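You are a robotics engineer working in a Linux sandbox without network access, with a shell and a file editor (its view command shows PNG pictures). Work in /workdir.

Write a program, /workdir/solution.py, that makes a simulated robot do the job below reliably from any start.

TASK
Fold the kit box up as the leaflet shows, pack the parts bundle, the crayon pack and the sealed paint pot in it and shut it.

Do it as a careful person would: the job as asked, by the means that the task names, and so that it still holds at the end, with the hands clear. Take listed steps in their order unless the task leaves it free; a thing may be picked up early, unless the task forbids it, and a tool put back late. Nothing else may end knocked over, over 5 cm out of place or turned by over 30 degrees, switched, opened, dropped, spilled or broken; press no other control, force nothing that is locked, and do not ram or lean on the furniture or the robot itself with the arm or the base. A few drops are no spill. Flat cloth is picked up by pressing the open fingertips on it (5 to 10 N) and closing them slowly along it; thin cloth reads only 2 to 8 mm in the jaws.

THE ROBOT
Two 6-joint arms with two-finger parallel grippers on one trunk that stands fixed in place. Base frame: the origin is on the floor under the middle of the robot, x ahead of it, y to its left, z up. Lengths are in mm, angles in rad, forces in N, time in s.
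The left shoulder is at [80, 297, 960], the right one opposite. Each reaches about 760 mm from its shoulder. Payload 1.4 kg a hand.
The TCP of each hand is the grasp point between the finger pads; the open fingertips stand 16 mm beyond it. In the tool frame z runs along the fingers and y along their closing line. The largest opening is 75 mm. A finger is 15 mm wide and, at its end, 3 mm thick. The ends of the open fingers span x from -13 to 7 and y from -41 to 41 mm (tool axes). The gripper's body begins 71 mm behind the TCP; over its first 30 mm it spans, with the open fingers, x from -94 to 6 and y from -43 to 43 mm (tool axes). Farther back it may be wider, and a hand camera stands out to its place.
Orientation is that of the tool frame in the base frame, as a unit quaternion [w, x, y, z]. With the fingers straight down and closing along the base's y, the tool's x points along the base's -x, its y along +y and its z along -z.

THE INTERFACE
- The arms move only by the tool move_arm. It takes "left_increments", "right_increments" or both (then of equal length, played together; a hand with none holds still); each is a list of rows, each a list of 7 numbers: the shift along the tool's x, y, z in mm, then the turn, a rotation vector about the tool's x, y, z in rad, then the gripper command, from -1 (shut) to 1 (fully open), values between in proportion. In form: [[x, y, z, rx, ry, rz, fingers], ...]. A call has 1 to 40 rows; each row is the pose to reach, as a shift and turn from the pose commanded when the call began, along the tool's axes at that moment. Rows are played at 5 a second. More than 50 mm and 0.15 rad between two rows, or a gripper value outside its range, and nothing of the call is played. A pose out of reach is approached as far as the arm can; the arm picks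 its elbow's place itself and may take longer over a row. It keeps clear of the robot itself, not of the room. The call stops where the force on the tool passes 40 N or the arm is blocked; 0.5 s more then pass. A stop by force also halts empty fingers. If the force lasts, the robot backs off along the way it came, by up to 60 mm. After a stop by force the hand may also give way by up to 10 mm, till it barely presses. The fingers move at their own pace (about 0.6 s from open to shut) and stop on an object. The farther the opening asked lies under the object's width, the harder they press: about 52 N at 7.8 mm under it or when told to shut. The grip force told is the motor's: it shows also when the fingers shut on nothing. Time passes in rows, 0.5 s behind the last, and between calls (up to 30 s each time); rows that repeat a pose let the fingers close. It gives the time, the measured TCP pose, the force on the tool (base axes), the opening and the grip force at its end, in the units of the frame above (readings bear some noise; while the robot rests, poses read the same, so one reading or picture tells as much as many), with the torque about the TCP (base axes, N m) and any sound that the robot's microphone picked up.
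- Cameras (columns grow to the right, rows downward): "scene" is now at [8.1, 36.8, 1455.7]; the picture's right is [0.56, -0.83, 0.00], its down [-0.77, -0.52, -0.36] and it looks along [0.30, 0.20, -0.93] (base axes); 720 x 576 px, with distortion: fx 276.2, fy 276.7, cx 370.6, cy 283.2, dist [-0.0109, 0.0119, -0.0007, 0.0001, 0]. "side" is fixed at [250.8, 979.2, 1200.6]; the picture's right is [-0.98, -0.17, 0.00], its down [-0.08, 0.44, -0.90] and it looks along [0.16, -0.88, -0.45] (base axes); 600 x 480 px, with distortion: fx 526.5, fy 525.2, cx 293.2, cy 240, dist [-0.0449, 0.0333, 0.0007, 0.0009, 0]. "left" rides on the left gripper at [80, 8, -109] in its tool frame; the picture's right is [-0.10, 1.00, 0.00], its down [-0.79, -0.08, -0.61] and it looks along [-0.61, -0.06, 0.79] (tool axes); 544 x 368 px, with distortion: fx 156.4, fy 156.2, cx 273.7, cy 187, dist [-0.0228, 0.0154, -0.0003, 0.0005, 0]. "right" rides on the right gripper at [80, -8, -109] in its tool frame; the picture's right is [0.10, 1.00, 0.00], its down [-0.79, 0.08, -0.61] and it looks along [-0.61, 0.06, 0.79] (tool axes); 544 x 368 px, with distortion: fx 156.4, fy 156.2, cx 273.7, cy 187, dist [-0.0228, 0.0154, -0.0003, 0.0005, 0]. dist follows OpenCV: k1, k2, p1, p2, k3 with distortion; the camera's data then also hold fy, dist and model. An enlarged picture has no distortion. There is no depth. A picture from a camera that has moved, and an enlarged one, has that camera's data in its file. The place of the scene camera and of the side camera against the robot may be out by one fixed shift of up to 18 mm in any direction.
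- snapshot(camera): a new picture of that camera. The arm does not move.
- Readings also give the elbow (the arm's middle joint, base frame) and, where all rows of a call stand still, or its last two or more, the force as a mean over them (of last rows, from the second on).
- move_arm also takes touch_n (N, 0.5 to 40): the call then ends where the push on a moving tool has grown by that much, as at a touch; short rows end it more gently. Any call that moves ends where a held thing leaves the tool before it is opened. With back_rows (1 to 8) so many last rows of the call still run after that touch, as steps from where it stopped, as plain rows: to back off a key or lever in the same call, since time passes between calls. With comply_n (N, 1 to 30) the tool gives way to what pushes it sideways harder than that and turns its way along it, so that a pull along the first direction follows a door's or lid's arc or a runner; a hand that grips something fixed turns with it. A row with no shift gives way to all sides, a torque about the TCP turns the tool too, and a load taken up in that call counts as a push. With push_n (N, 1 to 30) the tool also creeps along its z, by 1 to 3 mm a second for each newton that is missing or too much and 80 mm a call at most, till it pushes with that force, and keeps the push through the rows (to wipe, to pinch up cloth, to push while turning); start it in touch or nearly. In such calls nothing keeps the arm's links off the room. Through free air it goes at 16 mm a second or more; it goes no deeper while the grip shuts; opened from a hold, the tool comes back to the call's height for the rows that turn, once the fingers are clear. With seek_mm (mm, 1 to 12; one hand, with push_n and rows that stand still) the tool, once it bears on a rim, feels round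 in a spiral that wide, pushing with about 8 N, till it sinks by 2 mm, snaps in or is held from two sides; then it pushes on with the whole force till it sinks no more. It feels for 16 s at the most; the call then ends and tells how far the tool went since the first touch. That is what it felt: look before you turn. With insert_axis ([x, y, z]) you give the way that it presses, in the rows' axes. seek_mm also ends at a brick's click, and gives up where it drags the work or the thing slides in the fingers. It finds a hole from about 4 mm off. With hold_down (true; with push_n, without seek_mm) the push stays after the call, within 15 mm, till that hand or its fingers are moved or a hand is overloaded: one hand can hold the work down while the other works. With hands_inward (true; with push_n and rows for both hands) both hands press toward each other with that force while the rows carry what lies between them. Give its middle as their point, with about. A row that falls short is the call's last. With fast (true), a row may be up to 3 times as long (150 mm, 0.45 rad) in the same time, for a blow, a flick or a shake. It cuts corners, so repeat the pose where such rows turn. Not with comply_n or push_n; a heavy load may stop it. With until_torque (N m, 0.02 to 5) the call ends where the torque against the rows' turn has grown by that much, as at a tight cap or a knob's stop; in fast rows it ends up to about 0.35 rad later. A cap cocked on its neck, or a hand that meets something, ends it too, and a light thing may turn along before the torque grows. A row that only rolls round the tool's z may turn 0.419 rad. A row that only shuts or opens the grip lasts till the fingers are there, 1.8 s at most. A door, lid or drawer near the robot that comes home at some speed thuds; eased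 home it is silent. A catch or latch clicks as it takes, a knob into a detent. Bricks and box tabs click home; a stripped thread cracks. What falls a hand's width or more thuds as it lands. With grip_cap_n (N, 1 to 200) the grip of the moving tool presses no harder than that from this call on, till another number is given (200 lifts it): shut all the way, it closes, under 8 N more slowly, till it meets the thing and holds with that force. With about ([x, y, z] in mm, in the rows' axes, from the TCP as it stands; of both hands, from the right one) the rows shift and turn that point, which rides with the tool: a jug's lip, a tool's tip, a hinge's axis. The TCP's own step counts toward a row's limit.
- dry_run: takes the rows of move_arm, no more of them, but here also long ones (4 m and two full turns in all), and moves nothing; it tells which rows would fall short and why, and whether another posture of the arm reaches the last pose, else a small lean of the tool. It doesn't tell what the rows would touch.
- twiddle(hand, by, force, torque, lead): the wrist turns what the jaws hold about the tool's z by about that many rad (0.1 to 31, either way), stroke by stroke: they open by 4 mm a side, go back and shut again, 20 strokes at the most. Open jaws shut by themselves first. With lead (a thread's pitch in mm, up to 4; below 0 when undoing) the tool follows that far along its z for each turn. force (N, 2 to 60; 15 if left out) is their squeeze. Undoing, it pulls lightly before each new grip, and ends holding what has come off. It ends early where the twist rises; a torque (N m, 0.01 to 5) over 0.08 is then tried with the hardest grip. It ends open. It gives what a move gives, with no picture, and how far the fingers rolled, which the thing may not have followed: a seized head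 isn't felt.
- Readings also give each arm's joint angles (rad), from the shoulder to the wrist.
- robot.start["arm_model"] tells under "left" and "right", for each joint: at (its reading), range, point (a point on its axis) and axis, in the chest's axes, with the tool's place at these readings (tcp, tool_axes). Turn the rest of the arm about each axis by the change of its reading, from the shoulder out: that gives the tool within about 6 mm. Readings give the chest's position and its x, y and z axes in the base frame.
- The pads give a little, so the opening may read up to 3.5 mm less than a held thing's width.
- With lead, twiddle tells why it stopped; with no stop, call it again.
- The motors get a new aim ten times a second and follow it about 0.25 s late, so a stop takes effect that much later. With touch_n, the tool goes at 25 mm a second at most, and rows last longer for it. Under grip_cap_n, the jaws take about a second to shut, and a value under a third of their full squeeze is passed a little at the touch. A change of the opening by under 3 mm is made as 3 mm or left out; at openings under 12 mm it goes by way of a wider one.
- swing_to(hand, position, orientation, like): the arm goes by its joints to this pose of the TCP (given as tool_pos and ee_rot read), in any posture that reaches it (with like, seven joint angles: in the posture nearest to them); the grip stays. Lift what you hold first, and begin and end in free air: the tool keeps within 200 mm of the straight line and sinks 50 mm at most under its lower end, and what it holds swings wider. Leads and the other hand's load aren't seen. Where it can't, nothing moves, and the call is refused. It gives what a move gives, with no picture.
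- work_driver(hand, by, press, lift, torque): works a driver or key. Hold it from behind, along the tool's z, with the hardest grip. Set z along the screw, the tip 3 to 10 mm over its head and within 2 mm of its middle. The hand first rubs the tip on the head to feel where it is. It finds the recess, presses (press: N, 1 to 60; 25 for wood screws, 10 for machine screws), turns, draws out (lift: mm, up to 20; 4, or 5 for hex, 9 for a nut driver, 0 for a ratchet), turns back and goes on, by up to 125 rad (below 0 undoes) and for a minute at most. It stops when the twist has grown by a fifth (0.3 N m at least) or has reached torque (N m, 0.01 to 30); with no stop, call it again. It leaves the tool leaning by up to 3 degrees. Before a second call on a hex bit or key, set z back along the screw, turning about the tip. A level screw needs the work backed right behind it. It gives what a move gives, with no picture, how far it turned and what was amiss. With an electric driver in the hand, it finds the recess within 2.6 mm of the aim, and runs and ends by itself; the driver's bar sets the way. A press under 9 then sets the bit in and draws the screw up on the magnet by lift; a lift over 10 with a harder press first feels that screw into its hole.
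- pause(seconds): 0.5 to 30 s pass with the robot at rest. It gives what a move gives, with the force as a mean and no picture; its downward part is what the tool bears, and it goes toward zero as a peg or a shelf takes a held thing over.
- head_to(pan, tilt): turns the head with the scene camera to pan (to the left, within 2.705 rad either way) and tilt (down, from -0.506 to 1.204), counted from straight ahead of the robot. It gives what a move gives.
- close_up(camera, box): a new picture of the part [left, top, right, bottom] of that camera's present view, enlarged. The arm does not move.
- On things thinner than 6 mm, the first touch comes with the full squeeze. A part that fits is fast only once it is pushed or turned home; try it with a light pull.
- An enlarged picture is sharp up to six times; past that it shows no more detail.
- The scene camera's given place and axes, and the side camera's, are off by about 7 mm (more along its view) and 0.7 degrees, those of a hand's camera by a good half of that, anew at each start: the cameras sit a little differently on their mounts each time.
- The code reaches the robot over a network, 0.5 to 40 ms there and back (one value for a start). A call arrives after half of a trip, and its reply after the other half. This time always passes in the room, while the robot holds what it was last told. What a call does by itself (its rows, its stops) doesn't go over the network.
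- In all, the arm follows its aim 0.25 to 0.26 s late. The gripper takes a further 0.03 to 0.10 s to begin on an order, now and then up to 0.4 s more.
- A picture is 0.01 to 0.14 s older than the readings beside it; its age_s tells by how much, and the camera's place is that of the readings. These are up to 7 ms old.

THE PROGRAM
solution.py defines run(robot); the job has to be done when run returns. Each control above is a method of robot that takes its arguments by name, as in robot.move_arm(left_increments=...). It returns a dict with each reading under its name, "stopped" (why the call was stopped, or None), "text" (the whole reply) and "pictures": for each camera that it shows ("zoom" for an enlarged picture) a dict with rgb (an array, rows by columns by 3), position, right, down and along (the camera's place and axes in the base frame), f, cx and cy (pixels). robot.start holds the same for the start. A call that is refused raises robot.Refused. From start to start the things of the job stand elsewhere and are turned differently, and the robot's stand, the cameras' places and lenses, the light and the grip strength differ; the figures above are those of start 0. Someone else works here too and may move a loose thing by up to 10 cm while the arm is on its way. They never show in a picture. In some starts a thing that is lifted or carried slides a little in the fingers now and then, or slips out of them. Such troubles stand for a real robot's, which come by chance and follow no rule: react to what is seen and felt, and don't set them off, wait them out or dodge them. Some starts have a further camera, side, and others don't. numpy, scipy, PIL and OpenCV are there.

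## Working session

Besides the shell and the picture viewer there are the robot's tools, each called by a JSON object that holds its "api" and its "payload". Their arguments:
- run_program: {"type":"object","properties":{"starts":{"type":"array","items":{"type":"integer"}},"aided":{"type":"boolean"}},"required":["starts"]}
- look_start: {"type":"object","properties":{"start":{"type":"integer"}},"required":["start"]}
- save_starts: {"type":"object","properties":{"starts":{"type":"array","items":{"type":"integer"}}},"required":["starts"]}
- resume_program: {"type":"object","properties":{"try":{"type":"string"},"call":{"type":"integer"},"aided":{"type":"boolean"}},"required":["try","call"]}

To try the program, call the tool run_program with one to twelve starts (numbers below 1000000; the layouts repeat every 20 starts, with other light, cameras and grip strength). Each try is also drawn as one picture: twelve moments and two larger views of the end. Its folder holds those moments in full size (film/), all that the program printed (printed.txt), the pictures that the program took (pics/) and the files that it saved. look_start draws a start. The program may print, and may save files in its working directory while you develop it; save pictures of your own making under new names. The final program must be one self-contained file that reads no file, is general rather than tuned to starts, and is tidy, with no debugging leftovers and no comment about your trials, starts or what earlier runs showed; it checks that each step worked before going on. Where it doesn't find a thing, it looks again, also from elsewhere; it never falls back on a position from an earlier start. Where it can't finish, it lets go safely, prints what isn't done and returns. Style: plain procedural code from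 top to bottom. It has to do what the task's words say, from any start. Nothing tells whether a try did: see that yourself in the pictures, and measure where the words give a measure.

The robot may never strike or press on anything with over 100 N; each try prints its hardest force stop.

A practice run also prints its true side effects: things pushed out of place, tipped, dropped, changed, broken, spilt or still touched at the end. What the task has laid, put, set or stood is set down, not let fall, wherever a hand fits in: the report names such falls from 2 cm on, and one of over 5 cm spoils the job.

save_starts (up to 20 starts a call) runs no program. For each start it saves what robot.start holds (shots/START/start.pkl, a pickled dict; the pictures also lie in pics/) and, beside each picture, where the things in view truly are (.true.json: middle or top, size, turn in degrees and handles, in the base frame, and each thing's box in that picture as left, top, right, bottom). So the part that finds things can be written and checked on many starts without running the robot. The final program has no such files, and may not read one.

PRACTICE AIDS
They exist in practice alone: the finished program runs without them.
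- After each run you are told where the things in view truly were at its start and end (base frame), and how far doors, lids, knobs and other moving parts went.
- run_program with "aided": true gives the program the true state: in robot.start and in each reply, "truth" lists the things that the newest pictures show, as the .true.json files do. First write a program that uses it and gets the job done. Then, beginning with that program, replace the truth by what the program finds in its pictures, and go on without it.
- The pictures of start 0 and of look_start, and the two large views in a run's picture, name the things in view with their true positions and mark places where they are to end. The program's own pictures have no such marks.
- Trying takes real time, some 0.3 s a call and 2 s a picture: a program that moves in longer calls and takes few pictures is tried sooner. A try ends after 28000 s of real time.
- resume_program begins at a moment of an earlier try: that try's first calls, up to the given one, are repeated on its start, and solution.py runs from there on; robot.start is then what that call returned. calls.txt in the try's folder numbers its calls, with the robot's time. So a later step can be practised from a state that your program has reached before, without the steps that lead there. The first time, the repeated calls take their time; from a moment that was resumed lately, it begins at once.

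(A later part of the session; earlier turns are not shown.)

```bash
cd /workdir; cat pack.py
```

```text
from job import *

# The goods: length, width and height, and the place in the box.
GOODS = {"parts bundle": ((84, 50, 16), (30, 32)), "crayon pack": ((74, 40, 17), (32, -33)), "paint pot": ((38, 38, 24), (-42, 0))}


def marks(name, yaw, flank):
    """Seen from above: where one of the goods is light, and where it is coloured. Its side shows as far as `flank`."""
    at = np.stack(np.meshgrid(*[np.arange(-64, 65)] * 2, indexing="ij"), axis=-1)
    block = lambda l, w, side=0: np.any([(np.abs((at - side * k * flank) @ rot(np.radians(yaw) * Z)[:2, :2]) < [l / 2, w / 2]).all(axis=-1)
                                         for k in (0, 0.5, 1)], axis=0)
    disc = lambda radius, side=0: np.linalg.norm(at - side * flank, axis=-1) < radius
    if name == "paint pot":
        return (disc(19.5) | disc(19.5, 0.25)) & ~disc(14.5), disc(13)
    if name == "parts bundle":
        return block(38, 51, 0.3), block(76, 42) & ~block(44, 50)
    return block(75, 41, 1), block(70, 36)


def locate(cam, name, near, within):
    """The place (u, v) and heading of one of the goods in a picture, and how well it matches (up to 1)."""
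    high, eye, floor = GOODS[name][0][2], cam["position"], 5
    seen = colours(cam, near, within + 64, floor + high, dimmest=-0.5)
    light = seen["white"] | seen["yellow"] & (name == "crayon pack")
    light = cv2.morphologyEx(np.float32(light), cv2.MORPH_CLOSE, np.ones((3, 3)))
    coloured = {"paint pot": seen["orange"] | seen["yellow"] | seen["card"], "parts bundle": seen["card"], "crayon pack": seen["yellow"]}
    share = lambda image, mask: cv2.matchTemplate(np.float32(image), np.float32(mask / mask.sum()), cv2.TM_CCORR)
    found = []
    for yaw in (0,) if name == "paint pot" else range(0, 180, 3):
        mark, rest = marks(name, yaw, (eye[:2] - near[:2]) * high / (eye[2] - floor))
        around = (cv2.dilate(np.uint8(mark), np.ones((11, 11))) > 0) & ~mark
        match = share(light, mark) - share(light, around) - 0.5 * share(~coloured[name], rest)
        found.append((match.max(), *(near[:2] - within + np.unravel_index(match.argmax(), match.shape)), yaw))
    return np.array(max(found)[1:]), max(found)[0]


def find_goods():
    """With both arms parked, the head's camera finds the three goods, and the box if that has been moved."""
    for hand in HANDS:
        park(hand)
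    found = {}
    for pan, spot in ((0.15, (540, 10)), (-0.3, (500, -200)), (0.5, (500, 200)), (0, (330, 0))):
        S["reply"] = S["robot"].head_to(pan=pan, tilt=1.05)
        near, cam = to_box(np.array([*spot, TABLE]), np.eye(3))[0], scene_picture()
        R, t, _, count = find_box(cam, S["angle"], doubt=(4, 0.008)); print("  scene box", t, count, np.degrees(rotvec(R)[2]))  #dev
        if count >= 40 and np.linalg.norm(t) + 100 * np.linalg.norm(rotvec(R)) > 20:
            shift_box(R, t)
            found = {}
            continue
        middle, size = project(cam, near), np.array(cam["rgb"].shape[1::-1])
        cam = scene_picture([int(k) for k in (*np.maximum(middle - size / 5.5, 0), *np.minimum(middle + size / 5.5, size))])
        for name in GOODS:
            x, match = locate(cam, name, near, 310); told_good(name, x, match, cam)  #dev
            if match > 0.5 and name not in found:
                found[name] = x
        if len(found) == len(GOODS):
            return found
    raise Stuck("not all the goods are to be seen")


def extent(name, yaw):
    """Half of what one of the goods takes up along u and v."""
    half = np.array(GOODS[name][0][:2]) / 2
    return half if name == "paint pot" else np.abs(rot(np.radians(yaw) * Z)[:2, :2]) @ half


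def spare(spots, half, others):
    """The least gap that a thing at each of these spots leaves to the box's walls and to the other goods."""
    gaps = [(np.abs(spots - x[:2]) - half - extent(name, x[2])).max(axis=-1) for name, x in others.items()]
    return np.min([([87, 74] - np.abs(spots - [0, 3]) - half).min(axis=-1), *gaps], axis=0)


def beside(name, p, camera, tilt, z, **more):
    """The leg that has the fingers on both sides of one of the goods at p, with their lowest corners at height z."""
    ahead = (14 if name == "paint pot" else 24) - 0.4 * tilt
    return step([*p[:2], z] + ahead * heading(camera), axes(camera, tilt, camera), point=CORNER, **more)


def room_for(hand, *legs):
    return min(pose_joints(hand, leg["p"], leg["R"], leg["point"])[1] for leg in legs)


def plan_grasp(name, x, slot, hands, room=0.06, like=0 * X):
    """The hand, the camera's heading (not against `like`) and the least tilt with which one of the goods can be taken and
    put in its slot."""
    for hand in hands:
        cameras = [toward_shoulder(hand, np.array([*x[:2], 0]))[0]] if name == "paint pot" else [x[2], x[2] + 180]
        for tilt in range(16, 38, 3):
            for camera in [camera for camera in cameras if heading(camera) @ like >= 0]:
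                legs = [beside(name, *way, tilt, z) for way in ((x, camera), (slot, 180)) for z in (0, 54)]
                u, v, z = legs[0]["p"] + legs[0]["R"] @ (HAND_BALLS[2, :3] - CORNER)
                if room_for(hand, *legs) > room and (z > 58 or abs(u) > 122 or v < -110):
                    return hand, camera, tilt


def aim_at(hand, name, x):
    """From above it, the hand's camera tells where one of the goods is."""
    cam = in_box_frame(hand, hand_picture(hand))
    x, match = locate(cam, name, x, 125); told_good(name, x, match, cam)  #dev
    if match < 0.42:
        raise Stuck(f"the {name} is not to be seen")
    return x


def hook(hand, name, x):
    """The leg that has the shut fingertips behind the far edge of one of the goods, leaning as little as will reach.
    Where that edge is too far off, they are to press on its top."""
    size, middle = np.array(GOODS[name][0]), x * [1, 1, 0]
    back = toward_shoulder(hand, middle)[0]
    edge = 19 if name == "paint pot" else 0.5 / np.abs(heading(back - x[2]) / size).max()
    most = 63 if hand == "right" else 48
    for beyond, lean in [(edge + 10, lean) for lean in range(21, most, 3)] + [(k, most) for k in np.arange(edge + 10, 0, -3)]:
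        leg = step(middle - beyond * heading(back) + (size[2] - 5) * Z, axes(back + 90, lean, back), 0, pace=8)
        if room_for(hand, leg, raised(leg, 35)) > 0.03 and (beyond > 12 or name != "paint pot"):
            return dict(leg, push=(-1 if beyond > edge else -4) * Z)


def plan_pull(hand, name, x, slot):
    """The way along which this hand can pull one of the goods, clear of the box, till it can be gripped; and its cost."""
    leg, back = hook(hand, name, x), heading(toward_shoulder(hand, x * [1, 1, 0])[0])
    for far in range(10, 160, 10) if leg else ():
        gap = np.maximum(np.abs(x + (far + 20) * back)[:2] - [94, 81] - extent(name, x[2]), 0)
        if np.linalg.norm(gap) < 15:
            return (500, far * back) if far > 20 else None
        if far > 140 or plan_grasp(name, x + far * back, slot, HANDS, 0.1):
            return far + 100 * (1 + leg["R"][2, 2]), (far + 20) * back


def draw_near(name, x, slot):
    """What lies too far off to be gripped is drawn nearer with the fingertips."""
    pulls = {hand: pull for hand in HANDS for pull in [plan_pull(hand, name, x, slot)] if pull}; print("  pulls", pulls)  #dev
    if not pulls:
        raise Stuck(f"the {name} is out of reach")
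    hand = min(pulls, key=lambda hand: pulls[hand][0] + 30 * (hand == "left"))
    leg, way = hook(hand, name, x), pulls[hand][1]
    park(HANDS[hand == "left"])
    travel(hand, raised(dict(leg, p=leg["p"] + 40 * unit(way)), 45))
    leg = hook(hand, name, aim_at(hand, name, x)) or leg
    follow(hand, raised(leg, 35, pace=20), raised(leg, 20, pace=12))
    settle(hand, 2)
    follow(hand, dict(leg, pace=4, wait=1)); say(hand, "hooked")
    follow(hand, dict(leg, p=leg["p"] + way, wait=2)); say(hand, "drawn")
    follow(hand, raised(dict(leg, p=leg["p"] + way), 50))


def put_in(name, x, packed):
    """Take one of the goods and set it down in the box, clear of those that are packed."""
    (_, wide, _), usual = GOODS[name]
    spots = np.stack(np.meshgrid(np.arange(-70, 71, 2), np.arange(-55, 56, 2)), axis=-1).reshape(-1, 2)
    slot = spots[(np.minimum(spare(spots, extent(name, 0) + [0, 6], packed), 4) - np.linalg.norm(spots - usual, axis=1) / 40).argmax()]
    plan = plan_grasp(name, x, slot, HANDS[::-1]); print("  plan", name, x, slot, plan)  #dev
    if not plan:
        return draw_near(name, x, slot)
    hand, camera, tilt = plan
    travel(hand, beside(name, x, camera, tilt, 60, opening=wide + 24))
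    x = aim_at(hand, name, x)
    plan = plan_grasp(name, x, slot, [hand], 0.01, heading(camera))
    if not plan:
        return draw_near(name, x, slot)
    at = lambda z, **more: beside(name, x, *plan[1:], z, **more)
    over = lambda z, **more: beside(name, slot, 180, plan[2], z, **more)
    follow(hand, at(54), at(32, pace=12))
    settle(hand, 1.5)
    follow(hand, at(1, pace=6, wait=1)); say(hand, "down", CORNER)
    if where(hand, CORNER)[2] > at(7)["p"][2] + 8:
        raise Stuck(f"the fingers did not get round the {name}")
    follow(hand, at(2, opening=0, wait=6), grip_cap_n=28); say(hand, "grip", CORNER)
    if abs(width(hand) - wide + 2) > 6:
        raise Stuck(f"the fingers did not get hold of the {name}")
    way_back = [pose_joints(hand, leg["p"], leg["R"], CORNER)[0] for leg in (at(54), at(20), at(2))]
    try:
        follow(hand, at(54, pace=12), over(54, pace=18)); say(hand, "over", CORNER)
        look(hand)
        follow(hand, over(54))
    except Stuck:
        swing(hand, *way_back)
        raise
    if width(hand) < wide - 10:
        raise Stuck(f"the {name} slipped out of the fingers")
    follow(hand, over(30, pace=10))
    settle(hand, 1.5)
    follow(hand, over(3, pace=6), over(3, push=-2 * Z, wait=2)); say(hand, "set", CORNER)
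    follow(hand, over(3, opening=wide + 9, wait=3), over(54, pace=12)); say(hand, "off", CORNER)


def pack():
    """Till all the goods lie in the box, the nearest one that does not is put in."""
    slots = "right", {0: [beside(name, slot, 180, 34, z) for name, (_, slot) in GOODS.items() for z in (0, 54)]}
    for _ in range(12):
        arrange(slots, *push_stages(SHUTTING))
        free_front()
        goods = find_goods()
        packed = {name: x for name, x in goods.items()
                  if spare(x[:2], extent(name, x[2]), {other: y for other, y in goods.items() if other != name}) > -4}
        if len(packed) == len(goods):
            return
        name = min(goods.keys() - packed.keys(), key=lambda name: toward_shoulder("right", goods[name] * [1, 1, 0])[1])
        keep(f"good{S['robot'].n}")
        try:
            put_in(name, goods[name], packed)
        except (Stuck, S["robot"].Refused) as trouble:
            setback(put_in, trouble)
            back_off()
    raise Stuck("not all the goods are in the box")


def run(robot):
    steps = [("folding the box", (fold_tray, fold_back, fold_lid)), ("packing the goods", (lambda: attempt(pack, tries=3),)),
             ("shutting the box", (lambda: attempt(shut),))]
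    begin(robot)
    try:
        attempt(calibrate)
        keep("cal")
        while steps:
            for part in steps[0][1]:
                part()
            keep(steps[0][0].split()[0])
            steps.pop(0)
    except (Stuck, robot.Refused) as trouble:
        print(f"Not done: {', '.join(name for name, _ in steps)} ({trouble}).")
    for leave in [back_off] * bool(steps) + [lambda: park("left"), lambda: park("right")]:
        try:
            leave()
        except (Stuck, robot.Refused) as trouble:
            print(f"A hand could not be drawn back all the way ({trouble}).")
```

```bash
cd /workdir; cat job.py
```

```text
from dev import *

# Places (x, y, heading) to which the box may be carried.
PLACES = np.stack(np.meshgrid(np.arange(320, 490, 10), np.arange(0, 270, 10), np.arange(20, 56, 4)), axis=-1).reshape(-1, 3)
NOSE, CORNER = (6, 3.3, 16), (6, 0, 16)
CREASE_PUSH = (0, 0, -25)
# For each try at a side: whether a hard crease comes first, and by how many degrees the outer fingertip dips.
CREASES = ((False, 0), (False, 0), (True, 0), (False, 0), (True, 0), (True, 2), (True, 4), (True, -1))
OVERBEND = {"left": 150, "right": 153}


def best(hand, options):
    """The first of these options that leaves the arm enough room, else the one that leaves most."""
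    return list(options)[np.minimum(margins(hand, options, place()[None])[:, 0], 0.15).argmax()]


def best_place(stages, grips, angles, lid=()):
    """Where the box leaves most room for these stages, keeps clear of all else with its hinges at these angles and has these
    corners of the lid before the robot's shelf, and the grip that takes it there. None where it is better left."""
    places = np.vstack([place(), PLACES])
    RB, tB = frames(places)
    spots = lambda points: tB[:, None] + np.array(points) @ RB.swapaxes(1, 2)
    room = np.min([margins(*stage, places).max(axis=0) for stage in stages], axis=0)
    for corner in lid:
        room = np.minimum(room, (spots([(*corner, 0)])[:, 0, 0] - SHELF[0]) / 100)
    outline = np.concatenate([(points + np.roll(points, 1, axis=0) * k) / (1 + k) for points in corners(angles) for k in (0, 1)])
    clear = (lookup("clear", spots(outline)) + 0.6 * outline[:, 2]).min(axis=1) - 4
    borne = lookup("table", spots([(u, v, 0) for u in (-94, 94) for v in (-81, 118)])).min(axis=1) + 25
    held = margins(*grips, places)
    held = np.minimum(held, held[:, :1])
    score = np.min([room, held.max(axis=0) + 0.08, clear / 100, borne / 100, np.full(len(room), 0.25)], axis=0)
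    k = (score - np.linalg.norm((places - places[0]) * [1, 1, 3], axis=1) / 4000).argmax()
    print("  place", places[0].round(), "%.2f ->" % room[0], places[k].round(), (100 * np.array([room[k], held.max(axis=0)[k], clear[k] / 100, borne[k] / 100])).round())  #dev
    if room[0] < 0.1 and score[k] > room[0] + 0.04:
        return places[k], grips[1][list(grips[1])[held[:, k].argmax()]][0]


def carry(hand, target):
    """Slide the box, which this hand holds, to another place."""
    leg = aimed(hand, pace=14, wait=2)
    S["box"] = tuple(part[0] for part in frames(target[None]))
    follow(hand, leg)
    settle(hand, 2); say(hand, "carried")


def pinch(hand, leg, thick=CARD):
    """From before it, take the card between the fingertips."""
    follow(hand, backed(leg, 6, opening=44, pace=15), dict(leg, opening=26, pace=5), dict(leg, opening=0, wait=3), grip_cap_n=200); say(hand, "pinch")
    if not thick - 2 < width(hand) < thick + 3:
        raise Stuck("the fingers did not get hold of the card")


def let_go(hand, opening=34, back=45):
    leg = aimed(hand, opening=opening)
    follow(hand, dict(leg, wait=2), backed(leg, back)); say(hand, "off")


def take_wall(hand, leg, thick=CARD, back=42):
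    approach(hand, backed(leg, back, opening=44), 62)
    pinch(hand, leg, thick)


def facing(lean, aside):
    """The right hand's axes at the front wall: closing across it, leaning out by `lean` and to the left by `aside`."""
    return rot(np.radians(lean) * X) @ axes(180, aside, 180)


def at_front(*poses):
    """The right hand's options for these poses (u, v, z, lean) at the front wall."""
    return "right", {aside: [step(p, facing(lean, aside), 0, (6, 0, 16)) for *p, lean in poses] for aside in range(10, 41, 6)}


def front_grips():
    return at_front((-10, -79, 22, 0), (-10, -79, 62, 0))


def hold_front(grip=None):
    """The right hand holds the box by its front wall."""
    if not S["holds"]:
        take_wall("right", grip or front_grips()[1][best(*front_grips())][0], 8.4)
        S["holds"] = True


def free_front():
    if S["holds"]:
        let_go("right")
        S["holds"] = False


def arrange(*stages):
    """Where these stages would leave the arms too little room, carry the box by a wall to a better place."""
    lid_up = "back wall" in S["angle"]
    sides = [(u, lean) for u, which in zip((-94, 94), HANDS) for lean in (0, 15, 30) if S["angle"].get(which + " side", 0) > 60]
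    grips = front_grips() if lid_up else ("left", {(u, lean): [step([u, 0, z], axes(90, lean, 90)) for z in (20, 60)] for u, lean in sides})
    found = sides and best_place(stages, grips, S["angle"], [(-119, 240)] if lid_up else [])
    if found and lid_up:
        park("left")
        free_front()
        hold_front(found[1])
        carry("right", found[0])
    elif found:
        take_wall("left", found[1])
        carry("left", found[0])
        let_go("left")


def inner_tip(side, width):
    return (0, side * (width / 2 + 1.6), 16)


def outer_pad(side, width):
    return (0, -side * width / 2, 16)


def raised(leg, by, **more):
    return dict(leg, p=leg["p"] + by * Z, push=np.zeros(3), **more)


def pin(leg):
    """Set one of the left fingertips down on the card, then press."""
    follow("left", raised(leg, 5, pace=12))
    settle("left")
    follow("left", raised(leg, -2, pace=3), dict(leg, pace=4)); say("left", "pin", leg["point"])


def side_hinge(which):
    """The middle of a side's hinge, and the heading from there into the box."""
    return (np.array([-94, 0, CARD]), 0) if which == "left" else (np.array([94, 0, CARD]), 180)


def by_rim(hinge, inward, side, angle, radius=19, push=0, **more):
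    """The left hand's leg that holds a side at this angle, with the fingertips that far from its hinge."""
    along = np.sin(np.radians(angle)) * Z - np.cos(np.radians(angle)) * heading(inward)
    return step(hinge - CARD / 2 * Z + radius * along, axes(inward + 90 * side, max(angle - 90, -4), inward), 0,
                push=(0, 0, -push), **more)


def side_stage(which):
    hinge, inward = side_hinge(which)
    return "left", {side: [step(hinge - 44 * heading(inward), axes(inward + 90 * side, -6, inward), 44, outer_pad(side, 44), CREASE_PUSH)]
                    + [by_rim(hinge, inward, side, *pose) for pose in ((76, 58), (90,), (120,), (OVERBEND[which],))] for side in (1, -1)}


def crease(hinge, inward, side, dip, hard=False):
    """With one fingertip on the card beside a side's hinge, the other lifts the edge beyond it. Tells whether it held.
    A hard crease is slow and short, and only leaves the edge a little off the table."""
    inside, push, firm, grip, leans = (8, 31, 1.3, 20, ((8, 12), (14, 0.6))) if hard else (5, 25, 1.13, 19, ((24, 12), (36, 12)))
    spot, span = hinge + inside * heading(inward), SIDE + inside - 3.2
    R = lambda lean: axes(inward + 90 * side, lean, inward)
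    tip = lambda w=None: inner_tip(side, width("left") if w is None else w)
    press = lambda lean, opening, w=None, **more: step(spot, R(lean), opening, tip(w), -push * Z, firm=firm, **more)
    flat = -np.degrees(2.25 / span) - dip
    pin(press(flat, span + 7, span + 7))
    follow("left", *[press(flat, span + k, span + max(k, 0)) for k in (3.7, 0.4, -3)], press(flat, 30, span, wait=2),
           grip_cap_n=grip); say("left", "squeezed", tip())
    for lean, pace in leans:
        follow("left", press(lean, 30, pace=pace)); say("left", f"crease {lean}", tip())
    held = width("left") > 31.3
    follow("left", step(spot, None, None, tip(), pace=10), step(spot + 16 * Z, None, None, tip(), pace=8)); say("left", "up", tip())
    return held


def scoop(hinge, inward, side):
    """Take a slightly raised side by its rim, and fold it up."""
    n, foot, R = heading(inward), hinge * [1, 1, 0], axes(inward + 90 * side, -6, inward)
    under = lambda out, z, w, **more: step(foot - (SIDE + out) * n + z * Z, R, w, outer_pad(side, w), **more)
    rim = lambda angle, **more: by_rim(hinge, inward, side, angle, 25, **more)
    follow("left", under(3, 22, 44, pace=20), under(3, 6, 44, pace=10))
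    settle("left")
    follow("left", under(1, 0, 44, pace=3, wait=1))
    follow("left", under(-4, 1, 26, pace=4, wait=2), under(-9, 7, 14, pace=4, wait=2), grip_cap_n=200)
    follow("left", step(foot - 10 * n + 18 * Z, R, 0, pace=7), rim(85, pace=7, wait=1)); say("left", "scooped")
    follow("left", rim(105), rim(120, wait=4)); say("left", "over")
    follow("left", rim(100), rim(76))
    let_go("left", 44, 33)


def overbend(hinge, inward, side, most):
    """Take a standing side by its face and lay it far over, so that it springs back to upright."""
    rim = lambda angle, **more: by_rim(hinge, inward, side, angle, **more)
    pinch("left", rim(70))
    follow("left", rim(100), rim(120, push=2), rim(132, push=4, pace=15), rim(most, push=6, pace=15, wait=25)); say("left", "bent")
    follow("left", rim(130), rim(110), rim(86))
    let_go("left", 40)


def fold_side(which, later):
    arrange(side_stage(which), *later)
    name, (hinge, inward), side = which + " side", side_hinge(which), best(*side_stage(which))
    angle = approach("left", step(hinge + 55 * Z, axes(inward + 90 * side), 46, inner_tip(side, 46)), 75, name, guesses=(8, 50))
    if angle < 27:
        hard, dip = CREASES[S["failures"]]
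        if hard:
            crease(hinge, inward, side, dip, hard)
            move("left", hinge + 18 * Z, axes(inward + 90 * side), 50, inner_tip(side, 50), wait=2)
        if not crease(hinge, inward, side, dip):
            raise Stuck(f"the {name} did not come off the table")
    for _ in range(3):
        if angle < 55:
            scoop(hinge, inward, side)
            S["angle"][name] = 60
            angle = look("left", name, guesses=(15, 45))
        if angle < 27:
            break
    if angle < 55:
        raise Stuck(f"the {name} did not come up")
    overbend(hinge, inward, side, OVERBEND[which])
    S["angle"][name] = 85
    if look("left", name, guesses=(20, 55)) < 76:
        raise Stuck(f"the {name} does not stay up")


EAR_PATHS = {  # From the wall's corner, inward and outward: the pinned tip, the lean, and the other tip's way and tilt.
    "front": ((55, 12), 5, ((-21, 12, 0), (-14, 20, 0), (-7, 28, 0), (1, 33, 0), (9, 35, 0), (15, 35, 0), (21, 33, 0), (26, 29, 0),
                            (28, 24, 0), (27, 15, 0), (23, 6, 0), (19.5, -3, 0), (17, -11, 0), (16.5, -17, 0))),
    "back": ((55, -3), 7, ((-16, 22, 20), (-7, 30, 26), (2, 35, 30), (10, 36, 30), (17, 34, 30), (24, 30, 30), (29, 23, 30),
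                           (31, 14, 27), (29, 4, 20), (26, -6, 10), (22, -15, 3), (18, -22, 0), (15.5, -25, 0)))}


def ear_legs(which, end):
    flip = np.array([1 if which == "left" else -1, 1 if end == "back" else -1])
    pivot, lean, path = EAR_PATHS[end]
    spot, legs = np.array([*(flip * (np.array([-94, 78.1]) + pivot)), CARD]), []
    for x, y, tilt in path:
        d = flip * np.subtract(pivot, (x, y))
        way, w = np.degrees(np.arctan2(d[1], d[0])), np.hypot(*d) / np.cos(np.radians(lean)) - 1.6
        legs.append(step(spot, axes(way + 90 * flip[0], lean, way) @ rot(-np.radians(tilt) * Y), w,
                         np.add(inner_tip(flip[0], w), [min(tilt, 6), 0, 0]), (0, 0, -16), pace=15))
    return legs


def ear_stage(which, end):
    legs = ear_legs(which, end)
    return "left", {0: legs[::3] + [raised(legs[0], 50), raised(legs[7], 50)]}


def fold_ear(which, end, later):
    """One fingertip holds the card down while the other goes round the ear's hinge."""
    arrange(ear_stage(which, end), *later)
    name, legs = f"{which} {end} ear", ear_legs(which, end)
    approach("left", raised(legs[0], 50), 75)
    pin(legs[0])
    follow("left", *legs[1:], grip_cap_n=200); say("left", "swept", legs[-1]["point"])
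    follow("left", dict(legs[-1], wait=25), *[dict(leg, pace=25) for leg in legs[11:6:-1]], raised(legs[7], 0), raised(legs[7], 50)); say("left", "off")
    S["angle"][name] = 84 if end == "front" else 92
    if look("left", name, guesses=(25,)) < (55 if end == "front" else 80):
        raise Stuck(f"the {name} does not stay in")


def tipped(tilt, push=(0, 0, 0), pace=25.0, out=18):
    """The left hand's leg that tips the box, held by its right side, about the lid's hinge."""
    R, pivot, lean = rot(-np.radians(tilt) * X), np.array([0, 121.0, 0]), rot(np.radians(out) * Y)
    return step(pivot + R @ ([94, 54, 1] + lean @ (10 * Z) - pivot), R @ lean @ axes(90, 22, 90), 0, push=push, pace=pace)


def front_stages():
    return (("left", {0: [backed(tipped(0), 58), tipped(0), tipped(32), tipped(0, out=0)]}),
            at_front((-25, -150, 190, 10), (-25, -126, 110, 10), (-25, -94, 55, 5)))


def guide(hand, legs, extra=0, within=3.5, tries=2, shift=lambda: 0, ways=(1, 2)):
    """Follow the legs against a load, pushing harder along these axes where the hand falls short. Gives that extra push."""
    ways = np.eye(3)[list(ways)]
    for leg in legs:
        for _ in range(tries):
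            follow(hand, dict(leg, p=leg["p"] + shift(), push=leg["push"] + extra))
            miss, arms = ways @ (leg["p"] + shift() - where(hand, leg["point"])), levers(hand, S["goal"][hand], leg["point"]) @ ways.T
            extra = np.clip(extra + 0.8 * np.linalg.solve(arms.T / STIFF @ arms, miss / 1000) @ ways, -9, 9); say(hand, f"guide {miss.round()} {extra.round()}", leg["point"])
            if np.linalg.norm(miss) < within:
                break
    return extra


def raise_front(aside):
    """The left hand tips the box and lowers it again past the right hand's fingers."""
    beside = lambda v, z, lean, **more: step([-25, v, z], facing(lean, aside), 0, NOSE, **more)
    follow("left", *[tipped(t) for t in (8, 16, 24, 32)]); say("left", "tipped")
    travel("right", beside(-150, 190, 10), 190)
    follow("right", beside(-140, 108, 10), beside(-126, 108, 10)); say("right", "beside", NOSE)
    pic((0, -40, 60), 150)
    path = np.array([(32, -126, 108, 10), (24, -120, 104, 10), (16, -115, 92, 10), (8, -106, 76, 8), (0, -94, 55, 5)])
    for rows in np.linspace(path[:-1], path[1:], 4, axis=1)[:, 1:]:
        legs = {"left": [tipped(t, (0, -2, 0), pace=99) for t in rows[:, 0]],
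                "right": [beside(*row, push=(0, 2, 2), pace=99) for row in rows[:, 1:]]}
        send({hand: motor_rows(hand, path_goals(hand, legs[hand])) for hand in HANDS}); say("right", "lower", NOSE)
    follow("left", tipped(0, (0, -2, -8)))
    follow("left", tipped(0, (0, -4, -12), out=-1)); say("left", "upright")
    pic((0, -40, 40), 130)


def upright(slant, lean=0, push=0):
    """The left hand's leg that holds the left side, leaning in by that much."""
    R = rot(np.radians(lean) * Y)
    return step([-94, 54, 1] + R @ (10 * Z), R @ axes(90, slant, 90), 0, push=(0, -push / 3, -push))


def roll_stages():
    return (("left", {slant: [upright(slant), backed(upright(slant), 58)] for slant in (22, 17, 12)}),
            at_front((15, -183, 28, 24), (15, -105, 58, 24), (15, -70, 18, 20)), tab_stage())


def by_tip(v, z, inward=0, down=0, w=45, lean=24, pace=7, **more):
    """The right hand's leg that has its inner fingertip there, pushing into the box and down."""
< truncated lines 304-358 >
...)); say("right", "down %.0f r%.0f" % about_top())


def tab_stage():
    return at_front((15, -79, 52, 0), (15, -76, 9, -6), (15, -79, 3, 0), (15, -79, 22, -22))


def astride(z, w, lean=0, force=0, v=0, **more):
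    """The right hand's leg with a finger on each side of the front wall, pressing down with that force."""
    return step([15, v - 79, z], facing(lean, best(*tab_stage())), w, CORNER, (0, 0, -force), **more)


def rock(out=None, opening=0):
    """Shut on the double wall while leaning out, the hand leans in, which shears the inner wall down."""
    try:
        if opening:
            follow("right", astride(20, 0, -18, pace=10), astride(20, opening, -12, wait=2), astride(20, opening, out, pace=10)); tell("regrip")
        if out is not None:
            follow("right", astride(20, 0, out, 0 if opening else 3, pace=10, wait=3)); tell("out")
        follow("right", astride(22, 0, -13, 11, pace=8, wait=2), astride(22, 0, -22, 11, pace=8, wait=2)); tell("in")
    except Stuck:
        S["firmness"] *= 0.9


def drive_tabs():
    """The closing jaws take the inner wall round and drive its edge across the base; rocking takes the tabs into their slots."""
    for wide, force in ((34, 5), (28, 8), (28, 12), (32, 12), (28, 14)):
        follow("right", *[astride(15, w, w - 27, force, w / 2 - 2, pace=6, wait=1) for w in range(wide, 18, -4)], grip_cap_n=200); tell("round")
        if where("right", CORNER)[2] < (19 if force < 12 else 23):
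            for w in (16, 12, 8, 0):
                follow("right", astride(15, w, -8, 6, w / 4, pace=6, wait=1)); tell(f"w{w}")
            if width("right") < 12:
                break
    for way in ((), (4,), (4, 13), (10,), (8, 13), (0, 13), (12, 13)):
        if not S["clicks"] and width("right") > 6:
            rock(*way)
    if not S["clicks"]:
        raise Stuck("the front wall's tabs did not click")
    rock(6, 18)
    rock(6, 18)
    follow("right", astride(20, 0, -18, pace=10), astride(20, 22, -12, wait=2), astride(22, 22), astride(62, 22)); tell("off")


def roll_over():
    hold_side()
    (roll_curled if S["angle"].get("wall top", 0) > 35 else roll_fresh)()
    S["angle"].update({"wall top": 57, "inner wall": 25})
    follow("right", by_tip(-54, 28, 1, 8, 34, wait=12)); say("right", "held %.0f r%.0f" % about_top())
    if not 85 < about_top()[0] < 140:
        raise Stuck("the wall's top did not come down")
    let_go("left", 40, 58)
    park("left")


def stand_front():
    arrange(*front_stages(), *roll_stages())
    S["aside"] = best(*roll_stages()[1])
    if "front wall" in S["angle"]:
        return travel("right", by_tip(-165, 36), 110)
    take_wall("left", tipped(0), back=58)
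    raise_front(best(*front_stages()[1]))
    S["angle"].update({"front wall": 48, "right side": 87})
    keep("raised")
    follow("right", by_tip(-88, 62, 3, w=0, wait=10, pace=12), by_tip(-125, 50, w=0, pace=15), by_tip(-162, 38, pace=15))
    let_go("left", 40, 58)


def fold_front():
    if not S["clicks"]:
        stand_front()
        roll_over()
        keep("rolled")
        drive_tabs()
    S["angle"].update({"front wall": 89, "wall top": 90, "inner wall": 89, "left front ear": 90, "right front ear": 90,
                       "left side": 89, "right side": 89})
    find_again()


def by_wall(grip, tilt, push=0, turn=None, **more):
    """The left hand's leg that tips the tray, held by its right side, about the back wall's hinge."""
    (v, lean), (R, t) = grip, tray_pose(tilt)
    return step(R @ [94, v, 14] + t, axes(90, lean + (tilt if turn is None else turn), 90), 0, push=(0, 0, -push), **more)


def back_stage():
    return "left", {grip: [backed(by_wall(grip, 0), 42)] + [by_wall(grip, tilt) for tilt in (0, 45, 70, 93)]
                    for grip in ((0, -20), (-20, -10), (20, -27), (-10, -15), (-20, -20), (0, -30), (35, -33))}


def raise_back():
    """The tray is stood on its back wall, which creases that hinge, and set down where the lid has room to rise."""
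    arrange(back_stage())
    grip = best(*back_stage())
    take_wall("left", by_wall(grip, 0))
    follow("left", *[by_wall(grip, tilt, push, pace=18) for tilt, push in ((15, 3), (30, 4), (45, 5), (60, 7), (78, 9), (93, 9))]); say("left", "tipped")
    follow("left", by_wall(grip, 93, 9, wait=25), by_wall(grip, 70, 3), by_wall(grip, 46)); say("left", "back")
    S["angle"].update({"back wall": 42, "lid": 8})
    down = [by_wall(grip, tilt, 2, turn=28 - grip[1], pace=12) for tilt in (34, 20, 8, 0)]
    found = best_place(push_stages(CREASING), ("left", {0: [by_wall(grip, 46), down[-1], backed(down[-1], 45)]}),
                       {**S["angle"], "back wall": 0, "lid": 0}, [(-132, 260), (-85, 308)])
    if found:
        carry("left", found[0])
    follow("left", *down, grip_cap_n=6); say("left", "down")
    let_go("left", 40)
    if survey("back wall", "lid", guesses=(5,)) < 22:
        raise Stuck("the back wall does not stay up")


def survey(*free, guesses=()):
    """The left hand looks at the box and its raised lid."""
    travel("left", step([-30, 50, 225], axes(180, 10, 180), 50), 225)
    return look("left", *free, guesses=guesses)


def opened():
    """The angle at which back wall and lid together stand."""
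    return S["angle"]["back wall"] + S["angle"]["lid"]


def on_lid(total, radius):
    """A point of the lid's outside, when back wall and lid together stand at that angle."""
    wall = min(total - 10, 90)
    R, t = panel_pose("lid", {"back wall": wall, "lid": total - wall})
    return R @ [0, 118.5 + radius, 0] + t


# How far out the lid's top edge is, and the fingertip's way from upright on: the angle, its distance from the hinge, the lean.
CREASING = (183, ((112, 140, 0), (124, 105, 8), (136, 90, 16), (147, 90, 22)))
SHUTTING = (154.6, ((112, 110, 0), (120, 80, 8), (128, 60, 15), (140, 58, 20), (150, 58, 24), (158, 58, 26)))
LID_CREASED = {"back wall": 47, "lid": 26}
AJAR = ((48, 52), (30, 30), (58, 70), (65, 88))


def push_legs(way):
    """The left hand pushes the lid over: by its top edge till it is past upright, then by a fingertip on its face."""
    (top, path), R = way, lambda lean: axes(180, lean, 90)
    legs = [step(on_lid(total, top), R(-8), 75, (0, -43.4, -4), pace=14) for total in np.linspace(opened(), 102, 5)]
    return ([dict(legs[0], p=legs[0]["p"] + 28 * Y)] + legs
            + [step(on_lid(total, radius), R(lean), 75, (0, -40.8, 16), (0, -1, -1), pace=10) for total, radius, lean in path])


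def push_stages(way):
    return ("left", {0: push_legs(way)[::2]}), at_front((0, -100, 45, 25), (0, -87, 22, 25), (0, -62, 46, 9))


def push_lid(way):
    """With the right hand's shut fingers before the front wall, so that the box can't slide, push the lid over."""
    arrange(*push_stages(way))
    free_front()
    R = facing(25, best(*push_stages(way)[1]))
    travel("right", step([0, -100, 45], R, 0, NOSE), 62)
    follow("right", step([0, -92, 22], R, 0, NOSE, pace=10), step([0, -84, 22], R, 0, NOSE, pace=5)); say("right", "stop", NOSE)
    legs = push_legs(way)
    travel("left", legs[0], way[0] + 50); say("left", "behind", legs[0]["point"])
    follow("left", *legs[1:]); say("left", f"pushed {legs[-1]['p']}", legs[-1]["point"])
    pic((0, 0, 70), 130)
    return legs


def crease_lid():
    legs = push_lid(CREASING)
    follow("left", dict(legs[-1], wait=20), *[dict(leg, pace=22) for leg in legs[-2:1:-1]]); say("left", "back")
    S["angle"].update(LID_CREASED)
    survey("lid", "back wall", guesses=(8, 45))
    if opened() < 55:
        raise Stuck("the lid does not stay up")


def on_panel(name, grip, angles, **more):
    """The leg that brings the fingertips to a grip (place and axes on the flat blank), with the hinges at these angles."""
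    R, t = panel_pose(name, {**S["angle"], **angles})
    return step(R @ grip[0] + t, R @ grip[1], 0, **more)


def wing_leg(which, slant, angle, radius=24.6, **more):
    out = 1 if which == "right" else -1
    grip = [out * (89.4 + radius), 246, CARD / 2], rot(-out * np.radians(slant) * Z) @ np.column_stack([-out * X, -out * Z, -Y])
    return dict(on_panel(which + " wing", grip, {which + " wing": angle}), **more)


def wing_stage(which):
    return "left", {slant: [wing_leg(which, slant, angle) for angle in (0, 55, 110, 172)]
                    + [backed(wing_leg(which, slant, angle), 45) for angle in (0, 94)] for slant in (12, 6, 18, 0)}


def fold_wing(which, radius=24.6):
    """The wing is pinched from the lid's top and rolled far over, so that it springs back to square."""
    name = which + " wing"
    arrange(wing_stage(which))
    hold_front()
    angle = survey(name, "lid", "back wall", guesses=(5, 50, 85) if S["failures"] else ())
    start, slant = angle if angle > 25 else 0, best(*wing_stage(which))
    leg = lambda angle, **more: wing_leg(which, slant, angle, radius, **more)
    travel("left", backed(leg(80), 45, opening=50), 225)
    look("left", "lid", "back wall")
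    follow("left", backed(leg((start + 80) / 2), 45), backed(leg(start), 45, wait=1))
    pinch("left", leg(start))
    pic((0, 100, 110), 130)
    follow("left", *map(leg, np.linspace(start, 171, 9))); say("left", "rolled")
    follow("left", leg(171, wait=25))
    held = width("left") > 0.8
    follow("left", *map(leg, (145, 128, 110, 94)))
    let_go("left", 22, 50)
    S["angle"][name] = 90
    if not held:
        raise Stuck(f"the {name} slipped out of the fingers")


def flap_legs(slant, u):
    """The flap is folded while the lid is laid back, for the hand can't lean far enough forward."""
    grip = [u, 286, CARD / 2], rot(np.radians(slant) * Z) @ np.column_stack([-X, -Z, -Y])
    return [on_panel("flap", grip, {"flap": angle, "back wall": S["angle"]["back wall"] - part * (opened() - 30)})
            for angle, part in ((0, 0), (30, 0.3), (60, 0.6), (90, 0.9), (115, 1), (90, 0.9), (66, 0.6), (62, 0.35))]


def flap_stage():
    return "left", {way: legs[:5] + [backed(legs[0], 42), backed(legs[-1], 42)]
                    for way in ((0, 0), (15, 20), (30, 40), (45, 45)) for legs in [flap_legs(*way)]}


def fold_flap():
    arrange(flap_stage())
    hold_front()
    survey("lid", "back wall", "left wing", "right wing")
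    way = best(*flap_stage())
    legs = flap_legs(*way)
    travel("left", backed(legs[0], 42, opening=50), 225)
    pinch("left", legs[0])
    follow("left", *legs[1:4], dict(legs[4], wait=10)); say("left", f"most {way}")
    pic((0, 100, 110), 130)
    follow("left", *legs[5:])
    let_go("left", 30, 42)
    S["angle"].update({"flap": 60, "back wall": S["angle"]["back wall"] - 0.35 * (opened() - 30)})
    if survey("flap", "lid", "back wall", "left wing", "right wing", guesses=(10,)) < 35:
        raise Stuck("the flap does not stay folded")


def over_hinge(total, push, **more):
    """The left hand's leg that has one fingertip on the lid and the other behind the back wall."""
    spot, lean = on_lid(total, 58), np.interp(total, [158, 180], [28, 24])
    w = (84 - spot[1]) / np.cos(np.radians(lean)) - 3.3
    return step(spot, axes(180, lean, 90), w, (0, -w / 2 - 3.3, 16), push, **more)


def shut():
    """The left hand brings the lid down, and a finger of the right hand tucks the flap in behind the front wall."""
    survey("lid", "back wall", guesses=AJAR if S["failures"] else ())
    if opened() > 172:
        return
    if S["failures"] and opened() < 120:
        fold_wing("right", 23)
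        fold_wing("left", 23)
    push_lid(SHUTTING)
    keep("ajar")
    aside = best(*push_stages(SHUTTING)[1])
    front, rear = lambda: where("left", (0, -width("left") / 2 - 3.3, 16)), lambda: where("left", (0, width("left") / 2, 16))
    shift = lambda: (rear() - [0, 82.85, 0]) * Y
    leg = lambda v, z, push=0, lean=9: step([0, v, z], facing(lean, aside), 0, NOSE, (0, push, 0), pace=6)
    lower = guide("left", [over_hinge(158, (0, -1, -2), pace=5)], 0, 4, 3)
    follow("right", dict(leg(-104, 30, 0, 20), pace=25), leg(-104, 60))
    extra = guide("right", [leg(-86, 58, 1), leg(-74, 50, 3)], 0, 3, 1, shift)
    for v in (-64, -60, -56):
        extra = guide("right", [leg(v, 47, 6)], extra, 3.5, 2, shift)
        pic((0, -30, 50), 110)
        guide("left", [over_hinge(176, (0, -4, -11), pace=3, wait=3)], lower, 3, 2)
        pic((0, -30, 50), 110)
        if front()[2] < 46:
            break
        guide("left", [over_hinge(160, (0, -1, -2), pace=3)], lower, 4, 2)
    follow("right", dict(leg(-100, 50), pace=25))
    guide("left", [over_hinge(182, (0, -2, -14), pace=3, wait=10)], lower, 3, 2)
    down = front()[2] < 46
    follow("left", dict(over_hinge(181, (0, 0, -4)), opening=75, point=np.array([0, -40.8, 16]), wait=2))
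    move("left", where("left") + [0, 60, 90], pace=15); say("left", "off")
    park("right")
    S["angle"].update({"back wall": 88, "lid": 93, "flap": 85})
    survey("lid", "back wall", guesses=AJAR)
    if opened() < 168 or not down:
        raise Stuck("the lid does not stay shut")


def back_off():
    """Both hands let go of what they touch and draw back."""
    S["holds"] = False
    for hand in HANDS:
        anchor(hand)
        leg = aimed(hand)
        if leg["p"][2] < 230 and np.abs(S["goal"][hand][1:] - DRAWN_IN).max() > 0.15:
            swing(hand, S["goal"][hand], S["goal"][hand], opening=max(width(hand), 30))
            swing(hand, eased(hand, backed(leg, 45), backed(leg, 45)["p"][2]))


def setback(job, trouble):
    print(f"{S['reply']['clock']:.0f} s, {job.__name__.replace('_', ' ')}: {str(trouble).split(';')[0]}. Trying again.")


def attempt(job, *details, tries=4):
    """Do one step. Where its check fails, find the box anew and try again."""
    S["firmness"] = 1.0
    for S["failures"] in range(tries):
        try:
            if S["failures"]:
                back_off()
                find_again()
            return job(*details)
        except (Stuck, S["robot"].Refused) as trouble:
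            keep("fail")
            if S["failures"] == tries - 1 or S.get("once"):
                raise
            setback(job, trouble)
            S["firmness"] *= 0.9 if re.search("force|blocked", str(trouble)) else 1


def fold_tray():
    later = [ear_stage("left", "front"), ear_stage("right", "front"), *front_stages(), *roll_stages()]
    attempt(fold_side, "right", [], tries=len(CREASES))
    attempt(fold_side, "left", later, tries=len(CREASES))
    keep("sides")
    attempt(fold_ear, "left", "front", later[1:])
    attempt(fold_ear, "right", "front", later[2:])
    keep("ears")
    attempt(fold_front)
    keep("front")


def fold_back():
    attempt(fold_ear, "left", "back", [ear_stage("right", "back"), back_stage()])
    attempt(fold_ear, "right", "back", [back_stage()])
    keep("backears")
    attempt(raise_back)
    keep("up")


def fold_lid():
    attempt(crease_lid)
    keep("creased")
    attempt(fold_wing, "right")
    attempt(fold_wing, "left")
    keep("wings")
    attempt(fold_flap)
    keep("flap")
```

```bash
cd /workdir; ls runs | tail -15; for d in runs/*179*; do echo $d; ls $d | head; done 2>/dev/null | head -40
```

```text
178_start134
178_start135
178_start24
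179_start200
179_start201
179_start203
179_start204
179_start205
179_start209
179_start211
179_start213
179_start216
179_start217
179_start218
179_start219
runs/179_start200
calls.txt
film
film.png
pics
printed.txt
solution.py
runs/179_start201
calls.txt
film
film.png
pics
printed.txt
solution.py
runs/179_start203
calls.txt
film
film.png
pics
printed.txt
solution.py
runs/179_start204
calls.txt
film
film.png
pics
printed.txt
solution.py
runs/179_start205
calls.txt
film
film.png
pics
printed.txt
solution.py
runs/179_start209
calls.txt
film
film.png
pics
```

```bash
cd /workdir; sed -n 300,360p job.py; for s in 205 200 211 201 213 209; do echo == $s; cat runs/179_start$s/printed.txt; done
```

```text
def by_tip(v, z, inward=0, down=0, w=45, lean=24, pace=7, **more):
    """The right hand's leg that has its inner fingertip there, pushing into the box and down."""
    return step([15, v, z], facing(lean, S["aside"]), w, (6, w / 2 + 3.3, 16), (0, inward, -down), pace=pace, **more)


def about_top():
    """How far the right hand's inner fingertip has come round the front wall's top (degrees), and its distance from it."""
    _, v, z = where("right", (6, width("right") / 2 + 3.3, 16))
    return np.degrees(np.arctan2(v + 82.5, z - 39)), np.hypot(v + 82.5, z - 39)


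def round_top(angle, force, steep=0.93, **more):
    a = np.radians(angle)
    return by_tip(28 * np.sin(a) - 82.5, 28 * np.cos(a) + 39, force * np.cos(steep * a), force * np.sin(steep * a), **more)


def roll(goal, ahead, steep, most):
    """Roll the wall's top on, harder where it does not give, unless the finger slides down it. Tells whether it got there."""
    force = 7
    for _ in range(8):
        before, radius = about_top()
        if radius > 45:
            raise Stuck("the finger slid off the wall's top")
        if before > goal or radius < 20:
            break
        follow("right", round_top(min(max(before, 8) + ahead, 100), force, steep, wait=1)); say("right", "roll %.1f %.0f r%.0f" % (force, *about_top()))
        force = min(most, force + 1.3 * (about_top()[0] < before + 8))
    return bool(about_top()[0] > goal - 10 and about_top()[1] > 20)


def hold_side():
    """The left hand holds the left side upright, for where a side leans out, its ear stands in the way of the wall's top."""
    slant = best(*roll_stages()[0])
    take_wall("left", upright(slant, -8), back=58)
    follow("left", upright(slant, 0, 6), upright(slant, 1, 12)); say("left", "upright")


def roll_fresh():
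    """The right hand's inner finger pushes the wall up and rolls its top over, the other one follows outside the wall."""
    follow("right", by_tip(-140, 41, pace=12), by_tip(-123, 51, 1), by_tip(-105, 62, 2), by_tip(-84, 66, 3.5, 0.5, wait=4)); say("right", "wall up %.0f r%.0f" % about_top())
    angle, radius = about_top()
    if abs(angle) < 25:
        shift_box(np.eye(3), radius * np.sin(np.radians(angle)) * Y)
    for _ in range(3):
        creased = roll(55, 16, 0.65, 13)
        # A hard push makes the ears give way: they must spring back before the top comes down on them.
        follow("right", round_top(25 * creased, 1.5, wait=3)); say("right", "breather %.0f r%.0f" % about_top())
        if creased and roll(92, 22, 0.93, 9):
            return
    raise Stuck("the wall's top does not fold over the ears")


def roll_curled():
    """Where the wall's top has been rolled before, the outer finger pushes the wall up while the inner one is over its top."""
    follow("right", *[by_tip(v, z, push, 0, 31, 35, wait=push) for v, z, push in ((-125, 40, 0), (-95, 42, 1), (-70, 45, 2), (-54, 46, 5))]); say("right", "curled %.0f r%.0f" % about_top())
    shift_box(np.eye(3), np.clip(where("right", (6, -width("right") / 2, 16))[1] + 83, -12, 12) * Y)
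    follow("right", by_tip(-53, 30, 4, 7, 29, wait=2)); say("right", "down %.0f r%.0f" % about_top())


== 205
101 s, fold side: the right side did not come off the table. Trying again.
244 s, fold side: the left side does not stay up. Trying again.
267 s, fold side: the box is not to be seen. Trying again.
289 s, fold side: the box is not to be seen. Trying again.
312 s, fold side: the box is not to be seen. Trying again.
335 s, fold side: the box is not to be seen. Trying again.
357 s, fold side: the box is not to be seen. Trying again.
380 s, fold side: the box is not to be seen. Trying again.
Not done: folding the box, packing the goods, shutting the box (the box is not to be seen).
== 200
96 s, fold side: the right side did not come off the table. Trying again.
205 s, fold side: the left side did not come off the table. Trying again.
379 s, fold front: the finger slid off the wall's top. Trying again.
1036 s, pack: not all the goods are to be seen. Trying again.
1060 s, pack: not all the goods are to be seen. Trying again.
Not done: packing the goods, shutting the box (not all the goods are to be seen).
== 211
224 s, fold ear: the box is not to be seen. Trying again.
266 s, fold ear: the box is not to be seen. Trying again.
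312 s, fold ear: the box is not to be seen. Trying again.
1041 s, pack: not all the goods are to be seen. Trying again.
1067 s, pack: not all the goods are to be seen. Trying again.
Not done: packing the goods, shutting the box (not all the goods are to be seen).
== 201
109 s, fold side: the right side did not come off the table. Trying again.
232 s, fold side: the left side did not come up. Trying again.
991 s, shut: the lid does not stay shut. Trying again.
1054 s, shut: out of reach. Trying again.
1056 s, shut: out of reach. Trying again.
Not done: shutting the box (out of reach).
A hand could not be drawn back all the way (out of reach).
== 213
164 s, fold side: the left side did not come off the table. Trying again.
277 s, fold ear: the left front ear does not stay in. Trying again.
877 s, put in: the box is not to be seen. Trying again.
907 s, pack: not all the goods are to be seen. Trying again.
933 s, pack: not all the goods are to be seen. Trying again.
Not done: packing the goods, shutting the box (not all the goods are to be seen).
== 209
121 s, fold side: the right side did not come up. Trying again.
376 s, fold front: the finger slid off the wall's top. Trying again.
427 s, fold front: the finger slid off the wall's top. Trying again.
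477 s, fold front: the finger slid off the wall's top. Trying again.
Not done: folding the box, packing the goods, shutting the box (the finger slid off the wall's top).
```

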